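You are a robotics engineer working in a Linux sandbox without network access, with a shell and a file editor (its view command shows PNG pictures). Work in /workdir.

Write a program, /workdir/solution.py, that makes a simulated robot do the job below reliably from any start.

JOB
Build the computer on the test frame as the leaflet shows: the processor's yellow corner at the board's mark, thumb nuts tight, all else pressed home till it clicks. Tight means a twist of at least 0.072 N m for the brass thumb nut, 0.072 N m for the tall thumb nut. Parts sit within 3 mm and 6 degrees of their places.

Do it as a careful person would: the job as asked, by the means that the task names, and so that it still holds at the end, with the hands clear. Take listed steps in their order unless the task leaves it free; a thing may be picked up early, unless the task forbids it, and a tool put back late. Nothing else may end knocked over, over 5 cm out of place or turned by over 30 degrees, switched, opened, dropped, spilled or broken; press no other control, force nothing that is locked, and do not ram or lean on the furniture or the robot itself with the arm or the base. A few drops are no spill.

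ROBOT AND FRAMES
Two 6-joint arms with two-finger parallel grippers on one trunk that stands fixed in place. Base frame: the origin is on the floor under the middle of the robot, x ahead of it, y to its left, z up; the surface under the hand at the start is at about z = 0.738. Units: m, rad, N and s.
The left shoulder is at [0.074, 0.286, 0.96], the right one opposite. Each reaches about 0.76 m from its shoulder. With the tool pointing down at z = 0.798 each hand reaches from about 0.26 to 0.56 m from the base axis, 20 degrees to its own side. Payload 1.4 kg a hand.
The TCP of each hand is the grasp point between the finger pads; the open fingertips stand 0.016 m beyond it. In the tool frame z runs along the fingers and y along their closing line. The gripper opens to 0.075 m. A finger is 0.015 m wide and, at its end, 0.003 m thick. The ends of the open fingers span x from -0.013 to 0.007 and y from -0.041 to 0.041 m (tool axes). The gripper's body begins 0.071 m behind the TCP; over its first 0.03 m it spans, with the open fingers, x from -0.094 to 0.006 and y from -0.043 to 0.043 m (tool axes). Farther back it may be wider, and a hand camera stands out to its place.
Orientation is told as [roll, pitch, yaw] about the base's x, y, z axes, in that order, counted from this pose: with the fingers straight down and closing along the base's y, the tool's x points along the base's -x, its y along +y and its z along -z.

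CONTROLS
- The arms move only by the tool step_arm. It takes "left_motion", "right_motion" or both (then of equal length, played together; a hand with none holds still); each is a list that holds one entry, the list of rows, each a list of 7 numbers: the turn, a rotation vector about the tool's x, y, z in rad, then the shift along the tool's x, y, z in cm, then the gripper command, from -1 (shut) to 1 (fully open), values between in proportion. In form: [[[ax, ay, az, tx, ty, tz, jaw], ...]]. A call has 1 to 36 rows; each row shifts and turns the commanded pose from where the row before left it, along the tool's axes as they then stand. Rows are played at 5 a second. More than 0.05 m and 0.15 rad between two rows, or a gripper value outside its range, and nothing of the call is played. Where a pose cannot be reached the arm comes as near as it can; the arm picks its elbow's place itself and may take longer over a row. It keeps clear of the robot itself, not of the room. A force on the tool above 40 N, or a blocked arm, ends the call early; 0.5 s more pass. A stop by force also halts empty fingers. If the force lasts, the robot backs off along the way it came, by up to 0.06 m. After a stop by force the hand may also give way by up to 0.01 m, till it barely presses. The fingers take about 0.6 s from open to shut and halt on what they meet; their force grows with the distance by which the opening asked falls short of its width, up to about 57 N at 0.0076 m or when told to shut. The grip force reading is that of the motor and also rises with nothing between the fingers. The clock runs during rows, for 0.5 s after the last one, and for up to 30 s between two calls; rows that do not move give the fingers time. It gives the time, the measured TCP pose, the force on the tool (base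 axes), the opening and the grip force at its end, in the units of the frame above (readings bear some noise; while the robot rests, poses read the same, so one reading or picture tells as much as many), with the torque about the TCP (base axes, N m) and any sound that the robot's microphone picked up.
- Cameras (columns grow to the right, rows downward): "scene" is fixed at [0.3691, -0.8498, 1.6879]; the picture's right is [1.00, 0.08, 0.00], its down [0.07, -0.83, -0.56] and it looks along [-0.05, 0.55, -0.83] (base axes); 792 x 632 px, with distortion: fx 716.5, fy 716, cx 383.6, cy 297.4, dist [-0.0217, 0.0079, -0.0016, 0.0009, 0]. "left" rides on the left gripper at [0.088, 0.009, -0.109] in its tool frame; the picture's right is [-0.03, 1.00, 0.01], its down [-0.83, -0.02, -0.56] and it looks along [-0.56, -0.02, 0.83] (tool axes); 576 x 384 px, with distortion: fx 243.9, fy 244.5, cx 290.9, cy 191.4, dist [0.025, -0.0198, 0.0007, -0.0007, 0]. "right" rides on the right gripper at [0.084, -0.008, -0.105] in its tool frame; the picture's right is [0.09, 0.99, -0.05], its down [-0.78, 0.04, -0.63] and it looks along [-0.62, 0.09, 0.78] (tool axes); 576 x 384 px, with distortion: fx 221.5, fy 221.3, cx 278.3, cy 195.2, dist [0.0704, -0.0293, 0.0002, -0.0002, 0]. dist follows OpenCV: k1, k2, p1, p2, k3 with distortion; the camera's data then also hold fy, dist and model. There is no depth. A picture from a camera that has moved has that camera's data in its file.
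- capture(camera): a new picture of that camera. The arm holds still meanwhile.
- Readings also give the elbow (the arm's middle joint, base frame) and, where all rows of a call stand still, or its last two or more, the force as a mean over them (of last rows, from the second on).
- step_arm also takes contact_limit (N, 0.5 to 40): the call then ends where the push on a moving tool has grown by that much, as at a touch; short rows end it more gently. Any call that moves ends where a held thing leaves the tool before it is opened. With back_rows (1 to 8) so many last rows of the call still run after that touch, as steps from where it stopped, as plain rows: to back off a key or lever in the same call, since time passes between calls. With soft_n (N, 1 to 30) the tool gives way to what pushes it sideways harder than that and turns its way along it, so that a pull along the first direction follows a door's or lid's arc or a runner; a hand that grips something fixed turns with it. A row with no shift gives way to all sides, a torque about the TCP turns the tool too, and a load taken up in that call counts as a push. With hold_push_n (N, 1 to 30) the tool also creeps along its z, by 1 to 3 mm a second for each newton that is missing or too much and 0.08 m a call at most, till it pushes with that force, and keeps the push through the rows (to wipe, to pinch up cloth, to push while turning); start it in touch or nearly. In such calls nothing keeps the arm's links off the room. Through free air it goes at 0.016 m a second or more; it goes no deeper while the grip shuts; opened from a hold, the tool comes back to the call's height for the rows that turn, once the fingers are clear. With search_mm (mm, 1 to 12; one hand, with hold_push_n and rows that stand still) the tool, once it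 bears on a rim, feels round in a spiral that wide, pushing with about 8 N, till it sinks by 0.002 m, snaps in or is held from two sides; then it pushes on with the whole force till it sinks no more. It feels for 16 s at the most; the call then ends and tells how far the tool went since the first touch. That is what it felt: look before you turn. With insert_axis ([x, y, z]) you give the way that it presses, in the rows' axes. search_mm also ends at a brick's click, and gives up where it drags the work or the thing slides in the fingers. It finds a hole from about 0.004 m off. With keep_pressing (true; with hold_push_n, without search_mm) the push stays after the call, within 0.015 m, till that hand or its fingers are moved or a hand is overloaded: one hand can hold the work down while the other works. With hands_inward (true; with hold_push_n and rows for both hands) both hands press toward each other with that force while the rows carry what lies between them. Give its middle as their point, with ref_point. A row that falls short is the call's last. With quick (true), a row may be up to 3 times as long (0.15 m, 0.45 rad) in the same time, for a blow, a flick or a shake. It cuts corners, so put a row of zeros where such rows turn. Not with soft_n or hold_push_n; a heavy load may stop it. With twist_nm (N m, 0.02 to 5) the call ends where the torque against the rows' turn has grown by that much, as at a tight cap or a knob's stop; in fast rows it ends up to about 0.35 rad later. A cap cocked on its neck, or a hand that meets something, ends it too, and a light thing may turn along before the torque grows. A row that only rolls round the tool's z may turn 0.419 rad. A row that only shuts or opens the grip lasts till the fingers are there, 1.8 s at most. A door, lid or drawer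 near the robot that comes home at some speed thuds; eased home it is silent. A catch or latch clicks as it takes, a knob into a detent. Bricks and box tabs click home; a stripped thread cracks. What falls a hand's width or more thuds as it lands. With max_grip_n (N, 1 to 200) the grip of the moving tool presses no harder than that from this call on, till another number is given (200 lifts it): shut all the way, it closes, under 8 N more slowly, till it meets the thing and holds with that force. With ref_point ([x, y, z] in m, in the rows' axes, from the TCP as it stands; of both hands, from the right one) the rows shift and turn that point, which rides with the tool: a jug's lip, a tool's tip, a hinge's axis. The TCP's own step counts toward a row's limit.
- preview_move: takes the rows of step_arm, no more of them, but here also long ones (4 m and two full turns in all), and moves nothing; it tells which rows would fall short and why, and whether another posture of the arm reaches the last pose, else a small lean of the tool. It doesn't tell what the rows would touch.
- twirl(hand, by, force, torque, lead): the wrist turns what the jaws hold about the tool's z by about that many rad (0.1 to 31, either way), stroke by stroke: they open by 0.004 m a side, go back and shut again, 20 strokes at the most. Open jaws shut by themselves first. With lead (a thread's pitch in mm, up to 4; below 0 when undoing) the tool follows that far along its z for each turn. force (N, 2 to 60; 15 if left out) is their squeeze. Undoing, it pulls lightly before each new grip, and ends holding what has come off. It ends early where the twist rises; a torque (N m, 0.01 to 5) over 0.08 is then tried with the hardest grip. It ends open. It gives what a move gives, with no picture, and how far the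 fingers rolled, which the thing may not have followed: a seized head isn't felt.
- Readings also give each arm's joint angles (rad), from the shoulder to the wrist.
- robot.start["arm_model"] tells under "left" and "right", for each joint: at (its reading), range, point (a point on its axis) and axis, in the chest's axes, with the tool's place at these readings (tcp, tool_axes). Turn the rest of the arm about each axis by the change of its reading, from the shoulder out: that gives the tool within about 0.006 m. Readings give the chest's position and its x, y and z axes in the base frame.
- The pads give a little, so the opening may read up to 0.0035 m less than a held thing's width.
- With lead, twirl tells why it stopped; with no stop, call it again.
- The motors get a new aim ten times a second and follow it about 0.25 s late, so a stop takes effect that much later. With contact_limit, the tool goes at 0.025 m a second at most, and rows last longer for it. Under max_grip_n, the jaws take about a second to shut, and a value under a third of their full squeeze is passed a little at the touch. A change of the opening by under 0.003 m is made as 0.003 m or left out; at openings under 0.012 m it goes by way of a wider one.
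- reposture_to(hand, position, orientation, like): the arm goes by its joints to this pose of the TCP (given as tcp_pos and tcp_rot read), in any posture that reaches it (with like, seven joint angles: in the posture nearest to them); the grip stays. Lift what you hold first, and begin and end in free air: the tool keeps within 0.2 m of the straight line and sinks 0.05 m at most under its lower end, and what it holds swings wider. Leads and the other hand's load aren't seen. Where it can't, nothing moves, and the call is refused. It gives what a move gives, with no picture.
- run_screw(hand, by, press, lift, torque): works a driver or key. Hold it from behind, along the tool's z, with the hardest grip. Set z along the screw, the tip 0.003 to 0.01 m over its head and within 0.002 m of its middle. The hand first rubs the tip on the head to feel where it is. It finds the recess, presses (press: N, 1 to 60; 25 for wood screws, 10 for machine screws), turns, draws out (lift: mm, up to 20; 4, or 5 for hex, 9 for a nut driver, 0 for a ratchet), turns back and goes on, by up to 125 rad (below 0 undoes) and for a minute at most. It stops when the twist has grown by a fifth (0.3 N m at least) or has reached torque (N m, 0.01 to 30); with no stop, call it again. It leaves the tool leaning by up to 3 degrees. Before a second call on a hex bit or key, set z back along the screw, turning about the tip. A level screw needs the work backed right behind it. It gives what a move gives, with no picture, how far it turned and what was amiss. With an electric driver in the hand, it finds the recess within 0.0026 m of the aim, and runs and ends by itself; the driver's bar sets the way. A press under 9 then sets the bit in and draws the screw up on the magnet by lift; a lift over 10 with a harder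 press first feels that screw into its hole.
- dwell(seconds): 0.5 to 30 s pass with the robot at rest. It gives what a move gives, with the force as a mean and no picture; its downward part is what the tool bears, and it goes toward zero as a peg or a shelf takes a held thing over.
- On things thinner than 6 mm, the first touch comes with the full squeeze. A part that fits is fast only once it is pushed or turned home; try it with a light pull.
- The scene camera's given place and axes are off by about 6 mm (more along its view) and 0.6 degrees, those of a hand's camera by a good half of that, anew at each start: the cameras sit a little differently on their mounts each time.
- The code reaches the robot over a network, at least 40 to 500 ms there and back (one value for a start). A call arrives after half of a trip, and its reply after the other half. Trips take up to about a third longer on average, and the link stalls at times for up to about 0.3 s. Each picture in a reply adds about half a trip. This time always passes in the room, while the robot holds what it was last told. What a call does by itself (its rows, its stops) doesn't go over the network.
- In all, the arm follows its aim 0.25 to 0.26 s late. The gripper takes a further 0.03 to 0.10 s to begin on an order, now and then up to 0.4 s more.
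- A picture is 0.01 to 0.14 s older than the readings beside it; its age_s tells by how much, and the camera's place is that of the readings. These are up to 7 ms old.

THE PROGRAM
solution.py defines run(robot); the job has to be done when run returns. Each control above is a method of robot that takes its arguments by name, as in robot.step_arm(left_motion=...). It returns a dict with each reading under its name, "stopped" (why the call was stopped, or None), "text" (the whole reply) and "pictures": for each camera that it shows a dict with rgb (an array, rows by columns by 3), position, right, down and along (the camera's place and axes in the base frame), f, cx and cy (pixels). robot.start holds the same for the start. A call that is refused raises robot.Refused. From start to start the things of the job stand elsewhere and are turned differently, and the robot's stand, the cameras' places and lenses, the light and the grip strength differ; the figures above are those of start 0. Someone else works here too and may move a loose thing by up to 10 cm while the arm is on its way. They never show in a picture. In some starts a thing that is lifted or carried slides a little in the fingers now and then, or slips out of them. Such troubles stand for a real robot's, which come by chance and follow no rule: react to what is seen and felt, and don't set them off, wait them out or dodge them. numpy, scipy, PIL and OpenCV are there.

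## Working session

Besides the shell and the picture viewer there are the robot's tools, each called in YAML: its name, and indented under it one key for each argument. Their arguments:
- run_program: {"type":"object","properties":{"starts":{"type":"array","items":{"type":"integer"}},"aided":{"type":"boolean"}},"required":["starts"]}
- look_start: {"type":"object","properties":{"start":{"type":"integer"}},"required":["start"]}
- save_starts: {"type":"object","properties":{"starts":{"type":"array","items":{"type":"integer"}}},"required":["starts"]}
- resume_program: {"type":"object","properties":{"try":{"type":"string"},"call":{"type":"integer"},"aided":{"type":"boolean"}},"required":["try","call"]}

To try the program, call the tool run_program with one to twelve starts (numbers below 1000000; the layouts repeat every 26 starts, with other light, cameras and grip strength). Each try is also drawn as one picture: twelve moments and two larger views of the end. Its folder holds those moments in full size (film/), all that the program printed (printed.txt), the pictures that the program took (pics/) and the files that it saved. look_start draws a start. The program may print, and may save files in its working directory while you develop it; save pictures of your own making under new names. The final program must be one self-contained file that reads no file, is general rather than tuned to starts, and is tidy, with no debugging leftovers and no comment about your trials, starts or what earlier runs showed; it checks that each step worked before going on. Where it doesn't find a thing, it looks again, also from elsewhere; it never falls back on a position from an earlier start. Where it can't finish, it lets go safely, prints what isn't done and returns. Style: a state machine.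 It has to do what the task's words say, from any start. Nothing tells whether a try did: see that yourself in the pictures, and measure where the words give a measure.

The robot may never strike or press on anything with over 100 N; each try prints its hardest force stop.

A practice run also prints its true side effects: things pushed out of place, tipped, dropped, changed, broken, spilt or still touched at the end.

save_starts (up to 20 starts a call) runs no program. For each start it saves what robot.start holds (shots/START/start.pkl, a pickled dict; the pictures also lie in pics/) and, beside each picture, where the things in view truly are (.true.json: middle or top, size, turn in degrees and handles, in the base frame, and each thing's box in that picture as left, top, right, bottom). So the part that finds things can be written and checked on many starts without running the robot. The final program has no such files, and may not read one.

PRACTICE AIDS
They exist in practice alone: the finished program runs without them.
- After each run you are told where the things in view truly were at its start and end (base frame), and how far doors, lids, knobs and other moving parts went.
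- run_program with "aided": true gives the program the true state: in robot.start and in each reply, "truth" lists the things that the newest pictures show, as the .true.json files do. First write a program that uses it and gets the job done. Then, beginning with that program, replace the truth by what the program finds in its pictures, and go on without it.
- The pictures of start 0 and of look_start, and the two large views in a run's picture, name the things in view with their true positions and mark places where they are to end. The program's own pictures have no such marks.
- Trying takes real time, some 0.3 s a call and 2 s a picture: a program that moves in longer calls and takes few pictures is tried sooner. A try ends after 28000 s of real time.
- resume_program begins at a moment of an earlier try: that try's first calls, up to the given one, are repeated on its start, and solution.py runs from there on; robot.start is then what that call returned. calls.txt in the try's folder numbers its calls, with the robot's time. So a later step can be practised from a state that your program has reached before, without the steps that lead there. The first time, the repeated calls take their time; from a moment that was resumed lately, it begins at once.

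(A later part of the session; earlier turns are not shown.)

```bash
cd /workdir && ls && wc -l src/* && cat src/l_handling.py
```

```text
data
dev
pics
runs
shots
solution.py
src
start0
tools
v
   106 src/a_geometry.py
   133 src/b_solids.py
   232 src/c_parts.py
   358 src/d_vision.py
     9 src/doc.txt
    63 src/e_kinematics.py
   118 src/f_estimate.py
   240 src/g_arm.py
   188 src/h_world.py
   173 src/i_motion.py
   315 src/j_transfer.py
   167 src/k_finding.py
   583 src/l_handling.py
   335 src/m_machine.py
  3020 total


# ---------------------------------------------------------------------------------------------
# Taking, passing on and setting down
# ---------------------------------------------------------------------------------------------

FINGERTIP = np.array([(-6.5, 0, END), (6.5, 0, END)]) * MM


class Moved(Setback):
    """A part lies otherwise than the plan assumed."""


def inspect(world, arm, *things):
    """Refine the poses of things from one new picture. Tells whether the last of them was seen."""
    view = world.look(arm)
    return [world.track(view, thing) for thing in things][-1]


def landmarks(world, point, but):
    """The larger things that lie near a point."""
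    near = [thing for thing in world.known([but]) if thing.parent is world.table and thing.kind is not CARRIER
            and thing.shape.radius > 0.025 and norm(thing.middle - point) < 0.16 + thing.shape.radius]
    return sorted(near, key=lambda thing: norm(thing.middle - point) - thing.shape.radius)[:3]


def observe(world, point, distance, earlier=(), steepness=0.85, thing=None):
    """Bring the camera of an empty hand to bear on a point, from another direction than the earlier ones."""
    def preference(directions):
        return 4 * abs(directions[:, 2] + steepness) + sum(2 * np.exp(-norm(directions - old) ** 2 / 0.15) for old in earlier)

    options = [(*vantage(world, arm, point, distance, preference, thing), arm) for arm in world.arms if not world.held_by(arm)]
    _, T, arm = min(options, key=lambda option: option[0])
    if T is None:
        raise Setback("no place to look from")
    arm.balked.append(arm.angles(T))
    go(world, arm, T)
    arm.balked.pop()
    return arm


def witnesses(world, thing):
    """Bring the other hand's camera to bear on a held part, across the view of the hand that holds it, if it can be done."""
    def preference(directions):
        return 3 * abs(directions[:, 2] + 0.5) + 4 * (directions @ own_view) ** 2

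    point, other = thing.T[:3, 3], world.other(thing.parent)
    own_view = unit(point - thing.parent.camera().T[:3, 3])
    cost, T = vantage(world, other, point, 0.14 + 0.6 * thing.shape.radius, preference, thing)
    trace('witness', cost)  #DBG
    if cost > 7:
        return []
    try:
        travel(world, other, T)
    except Setback:
        withdraw(world, other)
        return []
    return [other]


def look_round(world, point, distance, count, earlier=()):
    """Pictures of a place from several new directions."""
    views = []
    for _ in range(count):
        directions = [unit(point - view.arm.camera().T[:3, 3]) for view in [*earlier, *views]]
        views.append(world.look(observe(world, point, distance, directions)))
        for thing in landmarks(world, point, None):
            world.track(views[-1], thing)
    return views


def glances(world, thing, distance, count, steepness=0.65):
    """Look at a thing from one direction after another. Yields whether it was seen."""
    directions = []
    for _ in range(count):
        arm = observe(world, thing.middle, distance, directions, steepness, thing)
        directions.append(unit(thing.middle - arm.camera().T[:3, 3]))
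        yield inspect(world, arm, *thing.chain())


def shows(world, thing, distance):
    """Whether a thing is seen where it is believed to be."""
    return any(glances(world, thing, distance, 3, 0.85))


def make_sure_of(world, thing):
    """Look at a thing until it is clear which way round it lies."""
    if thing.certainty < 100:
        any(thing.certainty >= 100 for _ in glances(world, thing, 0.12 + thing.shape.radius, 3))


def level_roll(thing):
    """Give a round part that lies on its side axes of which one is level."""
    x, y, z = thing.T[2, :3]
    if len(thing.kind.turns) > 4 and abs(z) < 0.7 and not isinstance(thing.parent, Arm):
        thing.relabel(turn(2, np.arctan2(y, x)))


def holding(arm, thing):
    return -4.5 * MM < arm.opening - thing.grasp.width * thing.world.size < 2.5 * MM


def close_on(world, arm, thing, grasp):
    """Shut the jaws, which square and centre the part between them."""
    arm.relax()
    arm.grip(0, thing.kind.squeeze)
    thing.grasp = grasp
    if not holding(arm, thing):
        arm.grip(0, thing.kind.squeeze)
    if not holding(arm, thing):
        raise Setback(f"the jaws stopped at {arm.opening / MM:.1f} mm on the {thing.kind.name}")
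    closing = arm.T[:3, 1]
    along = unit(np.cross(closing, UP if thing.parent is not world.other(arm) else arm.T[:3, 2]))
    jaws = pose(np.c_[along, closing, np.cross(along, closing)], apply(arm.T, grasp.bite[None])[0])
    thing.attach(arm, covariance=thing.play(jaws, (1.5, 0.7 + thing.wobble / 2, 3), (0.5, 2, 0.3)))
    thing.wobble = thing.kind.wobble
    arm.weight, arm.load_middle = thing.kind.weight, apply(thing.pose.T, thing.shape.middle[None])[0]
    square, thing.looks = thing.pose.placed() @ grasp.tool(world.size) @ shift(grasp.bite), 0
    world.belief.update(square.J[::2], -to_twist(square.T)[::2], np.diag(np.array([0.015, 0.015, 0.4 * MM]) ** -2))


def advance(world, arm, thing, aim, retreat):
    """Bring the open jaws round a part, looking on the way. retreat(T, distance) gives the line of approach."""
    for distance in (0.02, 0):
        hand = aim()
        if arm.room(hand) < 0.012:
            raise Moved(f"the {thing.kind.name} is out of this grasp's reach")
        arm.line(retreat(hand, distance), 0.008)
        arm.settle(retreat(hand, distance), 1.2, 2.5, 3)
        inspect(world, arm, *thing.chain())
        if astray(hand, aim()) > 0.5:
            arm.line(retreat(hand, STAND_OFF), 0.008)
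            raise Moved(f"the {thing.kind.name} lies otherwise than was thought")
    arm.settle(arm.unswung(aim(), aim()[:3, 3]), 1, 0.7, 4)


def check_hold(world, arm, thing):
    if not holding(arm, thing) or inspect(world, arm, thing) is False:
        raise Setback(f"the {thing.kind.name} does not sit in the fingers as it should")


def seize(world, thing, leg):
    """Take hold of a part where it lies. For a thin one the fingertips go right down to the table."""
    def aim():
        return raised(thing.T, -1.2 * MM * (thing.kind is PROCESSOR)) @ leg.turned @ leg.grasp.tool(world.size) @ leg.misfit

    def roomy(opening):
        return beside.gap(np.array([planned, backed_off(planned, 0.02)]), hand_balls(arm, opening)).min() > 0.003

    arm, planned, least = leg.arm, aim(), gape(world, leg.grasp, norm(to_twist(leg.misfit)[:3]))
    beside = Clutter(-np.inf, Clutter.around(world).groups, world.chart)
    arm.jaws = next(filter(roomy, np.minimum(least + np.array([0.008, 0.004]), FULL_OPENING)), least)
    go(world, arm, backed_off(planned, 0.045))
    if inspect(world, arm, *landmarks(world, thing.middle, thing), thing) is False:
        raise Setback(f"the {thing.kind.name} is not where it was")
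    level_roll(thing)
    change = to_twist(inverse(planned) @ aim())
    if norm(change[:3]) > 0.12 or norm(change[3:]) > 0.008:
        raise Moved(f"the {thing.kind.name} lies otherwise than was thought")
    advance(world, arm, thing, aim, backed_off)
    if apply(aim(), FINGERTIP)[:, 2].min() < world.level + 0.5 * MM:
        bear_down(arm, aim(), aim()[:3, 3], 2)
    tool = leg.grasp.tool(world.size)
    thing.relabel(leg.turned @ tool @ leg.misfit @ inverse(tool))
    close_on(world, arm, thing, leg.grasp)
    inspect(world, arm, thing)


def work_loose(world, thing, holder):
    """Rock a held part out of its slot, and see that its holder does not come up with it."""
    arm, start, steps = thing.parent, thing.T, np.arange(1, 25)
    for swing in (3, 5, 7):
        rocking = shift(np.outer(steps, 0.5 * MM * UP)) @ start @ turn(0, swing * DEG * np.sin(steps * np.pi / 3))
        arm.follow(arm.nearest(rocking @ inverse(thing.pose.T)), free=False)
        view, eye, slot = world.look(arm), arm.camera().T, inverse(holder.T) @ start
        fit = max((search(view, holder.shape, inverse(eye) @ T, holder.freedom() + spread(0.7, 1.5), world.bodies(view, [holder]))
                   for T in (holder.T, thing.T @ inverse(slot))), key=lambda fit: fit.quality)
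        trace('loose', fit.quality * 100, (eye @ fit.pose @ slot - start)[2, 3] * 1e3, (thing.T - start)[2, 3] * 1e3)  #DBG
        if fit.quality < 0.4 or (eye @ fit.pose @ slot - start)[2, 3] < 0.003 + 0.35 * (thing.T - start)[2, 3]:
            return
        arm.line(start @ inverse(thing.pose.T), 0.002, free=False)
    let_go(world, thing, holder)
    raise Setback(f"the {thing.kind.name} sticks in the {holder.kind.name}")


def take(world, thing, leg):
    """Pick a part up."""
    arm, holder = leg.arm, thing.parent
    seize(world, thing, leg)
    if holder in world.of_kind(TRAY):
        work_loose(world, thing, holder)
    arm.line(lifted(arm, arm.T, arm.T[2, 3] + 0.03), 0.006)
    check_hold(world, arm, thing)
    trace('held', (apply(inverse(thing.pose.T), leg.grasp.bite[None])[0] - leg.grasp.point * world.size) @ thing.T[:3, :3].T * 1e3, 'c%.0f' % thing.certainty)  #DBG


def let_go(world, thing, support):
    """Open the jaws and draw the hand back."""
    arm = thing.parent
    arm.relax()
    thing.attach(support, covariance=thing.play(shift(thing.middle), 1.5, (1, 1, 1 if support is world.table else 3)))
    if support is world.table and angle_from_up(thing.T[:3, 2]) < 0.2:
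        lying = thing.pose.placed()
        world.belief.update(lying.J[:2], np.array([-lying.T[2, 1], lying.T[2, 0]]), np.eye(2) / (thing.kind.wobble * DEG) ** 2)
    arm.grip(gape(world, thing.grasp))
    arm.follow([*straight(arm.T, backed_off(arm.T, 0.012), 0.005), backed_off(arm.T, 0.024), backed_off(arm.T)])


def slide(world, thing, leg):
    """Slide a thing along the table, with all that it carries."""
    arm = leg.arm
    seize(world, thing, leg)
    arm.weight, thing.home = 0.0, thing.T if thing.home is None else thing.home
    try:
        arm.haul(leg.station @ inverse(thing.pose.T), unit((leg.station - thing.T)[:3, 3]) * 2 * thing.kind.weight - UP)
    except Setback:
        thing.attach(world.table)
        raise
    let_go(world, thing, world.table)
    thing.pose.loosen(thing.freedom())
    if not inspect(world, arm, thing):
        raise Setback(f"the {thing.kind.name} did not slide as it should")


def drag(world, thing, leg):
    """Draw a part along the table with the shut fingertips."""
    arm, middle, move = leg.arm, thing.middle, (leg.station - thing.T)[:3, 3]
    arm.jaws = 0.001
    go(world, arm, raised(leg.touch, 0.025))
    if inspect(world, arm, *landmarks(world, middle, thing), thing) is False:
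        raise Setback(f"the {thing.kind.name} is not where it was")
    hand = arm.nearest(shift(thing.middle - middle) @ leg.touch)
    arm.line(raised(hand, 0.007), 0.006)
    arm.settle(raised(hand, 0.007), 2, 3, 3)
    arm.line(hand, 0.002, free=False)
    bear_down(arm, hand, apply(hand, END * MM * UP[None])[0], 4)
    trace('down', (arm.T - hand)[:3, 3] * 1e3, arm.reply[arm.hand + "_force"])  #DBG
    arm.haul(shift(move) @ raised(hand, (arm.T - hand)[2, 3]), (2 + thing.kind.weight) * (unit(move) - 2 * UP))
    trace('drawn', (arm.T - hand)[:3, 3] * 1e3, arm.reply[arm.hand + "_force"])  #DBG
    arm.relax()
    thing.lose()
    thing.hint = shift(0.7 * move) @ thing.hint
    arm.line(raised(arm.T, 0.03), 0.008)


def withdraw(world, arm):
    """After a mishap: note if a part has been dropped, and back off from all that is close."""
    thing = world.held_by(arm)
    arm.grip(arm.jaws, arm.squeeze)
    if thing and arm.opening < 0.5 * MM:
        thing.lose()
    if not world.held_by(arm) and not arm.jaws and arm.opening > 0.5 * MM:
        arm.grip(arm.opening + 0.01)
    clutter, balls = Clutter.around(world, arm), load_balls(world, arm)
    if clutter.gap(arm.T, balls) < 0.02:
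        ways = np.array([arm.T, backed_off(arm.T), arm.T @ shift((0, 0, -0.05)), lifted(arm, arm.T, arm.T[2, 3] + 0.035)])
        ways = ways[3:] if world.held_by(arm) else ways
        arm.line(ways[np.argmax(clutter.gap(ways, balls, 0.05) - (arm.room(ways) < 0))], 0.008, free=False)
    if arm.stopped:
        arm.resync()


def discard(world, thing):
    """Lay a part on a free bit of table, as flat as may be, however it sits in the fingers."""
    arm, spots = thing.parent, free_spots(world, thing)
    hands = np.array([*turn(1, np.pi - np.array([0, 0.35, 0.7])), *thing.kind.rests @ inverse(thing.pose.T)])
    hands = (yaws(12)[:, None] @ hands).reshape(-1, 4, 4)
    balls, middles = load_balls(world, arm), apply(hands @ thing.pose.T, thing.shape.middle[None])[:, 0]
    heights = middles[:, 2] - (apply(hands, balls[:, :3])[..., 2] - balls[:, 3]).min(1)
    hands = (shift(spots)[:, None] @ shift(np.outer(heights - 0.008, UP) - middles) @ hands).reshape(-1, 4, 4)
    costs = 300 * np.tile(heights, len(spots)) + norm(arm.angles(hands) - arm.q)
    usable = np.flatnonzero(np.minimum(arm.room(hands), arm.room(raised(hands, 0.04))) > 0.05)
    usable = usable[Clutter.around(world, but=[thing]).gap(raised(hands[usable], 0.01), balls) > 0.008]
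    if not len(usable):
        raise Setback(f"no room to lay the {thing.kind.name} down")
    hand = hands[usable[costs[usable].argmin()]]
    go(world, arm, raised(hand, 0.04))
    arm.line(hand, 0.005, free=False)
    thing.lose()
    arm.grip(arm.opening + 0.015)
    arm.line(backed_off(hand, 0.05), 0.008)


def carry(world, thing, T):
    """Bring a held part to a pose."""
    arm, hand = thing.parent, T @ inverse(thing.pose.T)
    if arm.room(hand) < 0.008:
        raise Moved(f"the {thing.kind.name} cannot be brought there as it sits in the fingers")
    go(world, arm, hand)


def set_down(world, thing, station):
    arm = thing.parent
    carry(world, thing, raised(station, 0.022))
    inspect(world, arm, *landmarks(world, thing.middle, thing), thing)
    hand = station @ inverse(thing.pose.T)
    arm.line(raised(hand, 0.005), 0.008)
    arm.settle(raised(hand, 0.005), 1.5, 3, 2)
    arm.line(raised(hand, -0.001), 0.002, free=False)
    push(thing, station, 2.5)
    let_go(world, thing, world.table)
    if not inspect(world, arm, thing):
        raise Setback(f"the {thing.kind.name} did not stay where it was set down")


def hand_over(world, thing, leg):
    """Pass a part to the other hand."""
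    def aim():
        return thing.T @ leg.taker.tool(world.size)

    def retreat(T, distance):
        return T @ shift((0, 0, -distance))

    giver, taker = leg.arm, world.other(leg.arm)
    carry(world, thing, leg.meeting)
    check_hold(world, giver, thing)
    taker.jaws = gape(world, leg.taker) + 0.004
    travel(world, taker, retreat(aim(), ARMS_LENGTH))
    if not inspect(world, taker, thing):
        raise Setback(f"the {taker.hand} hand does not see the {thing.kind.name}")
    taker.line(retreat(aim(), 0.04))
    inspect(world, taker, thing)
    advance(world, taker, thing, aim, retreat)
    close_on(world, taker, thing, leg.taker)
    giver.grip(gape(world, leg.grasp) + 0.004)
    giver.follow([*straight(giver.T, retreat(giver.T, 0.02), 0.007), retreat(giver.T, 0.04), retreat(giver.T, ARMS_LENGTH)])
    check_hold(world, taker, thing)
    inspect(world, giver, thing)


# ---------------------------------------------------------------------------------------------
# Fitting, pressing and tightening
# ---------------------------------------------------------------------------------------------

PECKS = [np.array([np.cos(2.4 * k), np.sin(2.4 * k), 0]) * 0.45 * MM * max(k - 5, 0) ** 0.5 * bool(k % 5) for k in range(28)]
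TIGHT, LEAST_TURNS, MOST_TURNS = 0.11, 7, 11


class Seat:
    """Where a part belongs, on another thing."""

    def __init__(self, world, kind, base, place):
        self.world, self.kind, self.base, self.place = world, kind, world.of_kind(base)[0], place
        self.part, self.way, self.done, self.setbacks = None, UPRIGHT, False, 0
        self.presses, self.wound, self.tight = 0, 0.0, False

    def placed(self):
        return self.base.placed() @ self.world.sized(self.place) @ self.way

    @property
    def T(self):
        return self.placed().T

    def marks(self):
        """The things by which the seat is located. The first carries the others."""
        return list(dict.fromkeys(self.base.chain() + self.world.of_kind(FRAME)))


def bear_down(arm, hand, point, force):
    """With the hand straight above or below a pose, push down at a point until it sinks no more."""
    for _ in range(5):
        height = arm.T[2, 3]
        arm.exert(raised(hand, height - hand[2, 3]), -force * UP, point)
        if arm.T[2, 3] > height - 0.4 * MM:
            return


def push(thing, T, force):
    bear_down(thing.parent, T @ inverse(thing.pose.T), T[:3, 3], force)


def peck(arm, hand, point):
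    """Lift the hand a little, bring it down at a pose, and push lightly."""
    if arm.T[2, 3] < hand[2, 3] - 0.002:
        arm.line(raised(arm.T, hand[2, 3] + 0.003 - arm.T[2, 3]), 0.003, free=False)
    hand = arm.unswung(hand, point)
    way = [*arm.nodded(arm.T, [max(hand[2, 3] + 0.004 - arm.T[2, 3], 0)]), *arm.nodded(hand, np.array([5, 5, 3, 1, -0.5, -2]) * MM)]
    arm.exert(way[-1], -1.5 * UP, point, way)
    bear_down(arm, hand, point, 4)


def overhang(thing):
    """How far the fingertips reach below a held part."""
    return -apply(inverse(thing.pose.T), FINGERTIP)[:, 2].min()


def insert(world, thing, seat):
    """Guide a held part into its seat, feeling round for it if it lands on the rim, and press it home.

    A long part that its hand's camera sees end on is first held up for the other hand to look at."""
    def aim(height, offset=0.0):
        return shift(offset + height * UP) @ seat.T @ inverse(thing.pose.T)

    def sight():
        for eye in [*helpers, arm]:
            if eye is not arm:
                eye.unforeseen.loosen(np.eye(6) * 0.006 ** 2)
            view = world.look(eye)
            *shown, seen = [world.track(view, one) for one in [*seat.marks(), thing]]
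            logged(world, eye, [*seat.marks(), thing])  #DBG
            if eye is not arm and not seen:
                helpers.clear()
        if False in shown and True not in shown:
            raise Setback(f"the {seat.marks()[0].kind.name} does not show where it was")
        if not holding(arm, thing) or arm.room(np.array([aim(0), aim(mouth + 0.003)])).min() < 0.008:
            raise Setback(f"the {thing.kind.name} has slid too far in the fingers")
        return (thing.T - seat.T)[:3, 3]

    arm, mouth, drift = thing.parent, thing.kind.mouth * world.size, np.zeros(3)
    helpers, hover = [], mouth + 0.005 + 0.02 * thing.shape.radius
    if thing.kind is MEMORY and thing.grasp.lean > 0.3:
        go(world, arm, lifted(arm, aim(0), aim(0.07)[2, 3]))
        helpers += witnesses(world, thing)
        thing.pose.loosen(0.2 * len(helpers) * thing.freedom())
        thing.looks = 0
        sight()
        helpers.clear()
    carry(world, thing, raised(seat.T, mouth + 0.016))
    sight()
    arm.line(aim(hover), 0.002)
    arm.settle(aim(hover), 3, 4, 3)
    sight()
    for count, spot in enumerate(PECKS):
        peck(arm, aim(mouth, spot + drift), seat.T[:3, 3])
        helpers += witnesses(world, thing) if count == 2 else []
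        miss = sight()
        trace('peck', *spot[:2] * 1e3, to_twist(inverse(seat.T) @ thing.T) * 1e3)  #DBG
        if thing.kind is MEMORY and miss[2] > mouth + 1.5 * MM:
            push(thing, thing.T, 10)
            miss = sight()
        entered = miss[2] < mouth - 1.2 * MM and norm(miss[:2]) < 2.5 * MM
        if thing.kind.clicks and (entered or count % 3 == 2 and norm(miss[:2]) < 0.8 * MM) and norm(thing.grasp.point[:2]) < 0.03:
            seat.part = thing  # if the arm is stopped now, the part is left where it is
            arm.grip(0)
            if press(arm, arm.T, seat.T[:3, 3]) or entered and not thing.kind.handed:
                return
            seat.part = None
            miss = sight()
        if clicked(arm) or (miss[2] < max(mouth - 2.5 * MM, 1.3 * MM) and norm(miss[:2]) < 2.5 * MM):
            return
        if miss[2] < overhang(thing) + 1 * MM and norm(miss[:2]) < 0.7 * MM:
            return
        drift = np.clip(drift + 0.4 * (spot - miss) * (1, 1, 0), -2 * MM, 2 * MM)
    raise Setback(f"the {thing.kind.name} does not go into its seat")


def clicked(arm):
    return "snap" in arm.heard or "click" in arm.heard


def press(arm, hand, point):
    """With the hand about a pose, press down on a point, harder and harder. Tells whether it clicked."""
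    start = arm.T[2, 3]
    for force in np.unique(np.minimum((9, 15, 20, 24, 27, 30, 33), arm.strength(hand, point))):
        if clicked(arm) or norm(arm.reply[arm.hand + "_force"]) > 35 or arm.T[2, 3] < min(start, hand[2, 3]) - 0.005:
            break
        bear_down(arm, hand, point, force)
        trace('press', force, (arm.T - hand)[:3, 3] * 1e3, arm.reply[arm.hand + "_force"])  #DBG
    bear_down(arm, hand, point, 2)
    return clicked(arm)


def press_home(world, thing):
    """Press on the middle of a part that stands in the mouth of its seat, with the fingertips or with the jaws shut on
    it. Returns the arm that did it."""
    def aim():
        return thing.T @ leg.turned @ leg.grasp.tool(world.size)

    grips, base = Grips(world, thing, thing.kind.presses), thing.parent
    costs, ways = grips.at(thing.T)
    for a, g in np.argwhere(np.isfinite(costs)):
        costs[a, g] += 0.4 * max(30 - world.arms[a].strength(thing.T @ ways[a, g] @ grips.tools[g], thing.middle), 0)
    if not np.isfinite(costs.min()):
        raise Setback(f"no fingertip reaches the top of the {thing.kind.name}")
    a, g = np.unravel_index(costs.argmin(), costs.shape)
    arm, leg = world.arms[a], Leg(world.arms[a], grips.grasps[g], ways[a, g])
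    trace('presser', 'LR'[a], leg.grasp.lean / DEG, leg.grasp.width * 1e3, costs.min())  #DBG
    arm.jaws = 0.001
    thing.failures[arm.hand, leg.grasp] += 1
    if leg.grasp.width:
        seize(world, thing, leg)
        arm.grip(0)
        press(arm, arm.T, thing.middle)
        let_go(world, thing, base)
        return arm
    go(world, arm, raised(aim(), 0.022))
    inspect(world, arm, *thing.chain())
    arm.line(raised(aim(), 0.003), 0.006)
    arm.settle(raised(aim(), 0.003), 0.7, 1.5)
    arm.line(raised(aim(), -0.002), 0.0015, free=False)
    press(arm, aim(), apply(aim(), leg.grasp.bite[None])[0])
    arm.line(raised(aim(), 0.022), 0.008)
    return arm


def sits(world, thing, seat, arm, height):
    """Whether a part is seen within some height over its seat: from where a hand is, or else from elsewhere."""
    directions = []
    for attempt in range(3):
        arm = observe(world, thing.middle, 0.16, directions, 0.65, thing) if attempt else arm
        directions.append(unit(thing.middle - arm.camera().T[:3, 3]))
        seen = inspect(world, arm, *seat.marks(), thing)
        miss = min(to_twist(inverse(seat.T) @ thing.T @ thing.kind.turns), key=norm)
        trace('sits', miss * 1e3)  #DBG
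        skew = norm(miss[:2 if thing.kind in NUTS else 3])
        if seen and norm(miss[3:5]) < 2.5 * MM and miss[5] < height and skew < 0.025 + max(MM, height - 2 * MM) / thing.shape.radius:
            return True
    return False


def stroke_for(world, nut, seat):
    """The arm and grasp that can turn a nut farthest at a time, and the angles that the stroke goes through."""
    grips, angles = Grips(world, nut), np.arange(360, -360, -10) * DEG
    hands = (raised(seat.T, 0.001) @ turn(2, angles[:36]))[:, None] @ grips.tools
    costs = np.tile(grips.by_clearance(hands, grips.by_reach(hands), grips.clutter), (2, 1, 1))
    best, best_merit = None, 0
    for a, g in np.argwhere(np.isfinite(costs).sum(0) > 8):
        arm, grasp = world.arms[a], grips.grasps[g]
        jumps = abs(np.diff(arm.angles(np.tile(hands[:, g], (2, 1, 1))), axis=0, prepend=0)).max(1)
        good = (costs[:, a, g] < grasp.cost + grasp.lean ** 2 + 1.4) & (jumps < 0.35)
        for run in np.split(np.arange(72), np.flatnonzero(~good)):
            run = run[1:][:21]
            merit = (len(run) - 2) / (1 + costs[run, a, g].mean() + 3 * max(abs(grasp.lean) - 0.35, 0)) if len(run) > 4 else 0
            if merit > best_merit:
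                best, best_merit = (arm, grasp, angles[run]), merit
    return best


def twist_borne(arm, leads):
    """The twist about the upright that best explains how much more the commands lead the joints."""
    J = adjoint(pose(arm.T[:3, :3], -0.01 * arm.T[:3, 2])) @ jacobian(arm.hand, arm.q)
    likely = np.diag([0.1, 0.1, 1, 5, 5, 5]) ** 2
    return -(likely @ J @ np.linalg.solve(J.T @ likely @ J + np.diag(0.5 * arm.band(arm.q) * STIFFNESS) ** 2, leads * STIFFNESS))[2]


def tighten(world, nut, seat, arm, grasp, angles):
    """Run a nut down its stud, stroke by stroke, until the pads slip on it. Tells whether it bears enough twist."""
    def hand(angle):
        return raised(seat.T, (1.5 if arm.jaws else -0.5) * MM) @ turn(2, angle) @ grasp.tool(world.size)

    def sweep(start, end):
        arm.follow(hand(np.linspace(start, end, int(abs(end - start) / 0.23) + 2)), free=False, quick=True)

    def leads(opening):
        """Mean lead of the commands in small steps over one facet of the nut's head."""
        readings = []
        arm.grip(opening)
        for step in (9, 18, 27, 36):
            arm.follow([hand(trial - step * DEG)], free=False)
            readings.append(arm.lead())
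        arm.grip(wide)
        sweep(trial - 36 * DEG, trial)
        return np.mean(readings, 0)

    first, last, trial, twist = angles[0], angles[-1], angles.mean() + 18 * DEG, 0.0
    arm.jaws = wide = gape(world, grasp)
    go(world, arm, backed_off(hand(first)))
    inspect(world, arm, *seat.marks(), nut)
    advance(world, arm, seat.base, lambda: hand(first), backed_off)
    nut.attach(seat.base, seat.placed() @ shift(UP * MM), spread(1, (0.5, 0.5, 1.5)))
    strokes = 0 if seat.wound and not seat.tight else 1
    while True:
        for _ in range(strokes):
            arm.grip(0)
            if arm.opening < 0.006:
                raise Setback(f"the jaws missed the {nut.kind.name}")
            seat.wound += (first - last) / (2 * np.pi)
            sweep(first, last)
            arm.grip(wide)
            sweep(last, first)
        if seat.wound > LEAST_TURNS or not strokes:
            sweep(first, trial)
            idle = leads(wide)
            twist = twist_borne(arm, leads(0) - idle)
            trace('twist %.1f %.3f' % (seat.wound, twist))  #DBG
            if twist > TIGHT or seat.wound > MOST_TURNS:
                break
            sweep(trial, first)
        inspect(world, arm, *seat.marks())
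        arm.settle(hand(first), 1.5, 1.5, 2)
        strokes = round(4.5 / (first - last))
    arm.line(backed_off(arm.T), 0.008)
    return twist > TIGHT
```

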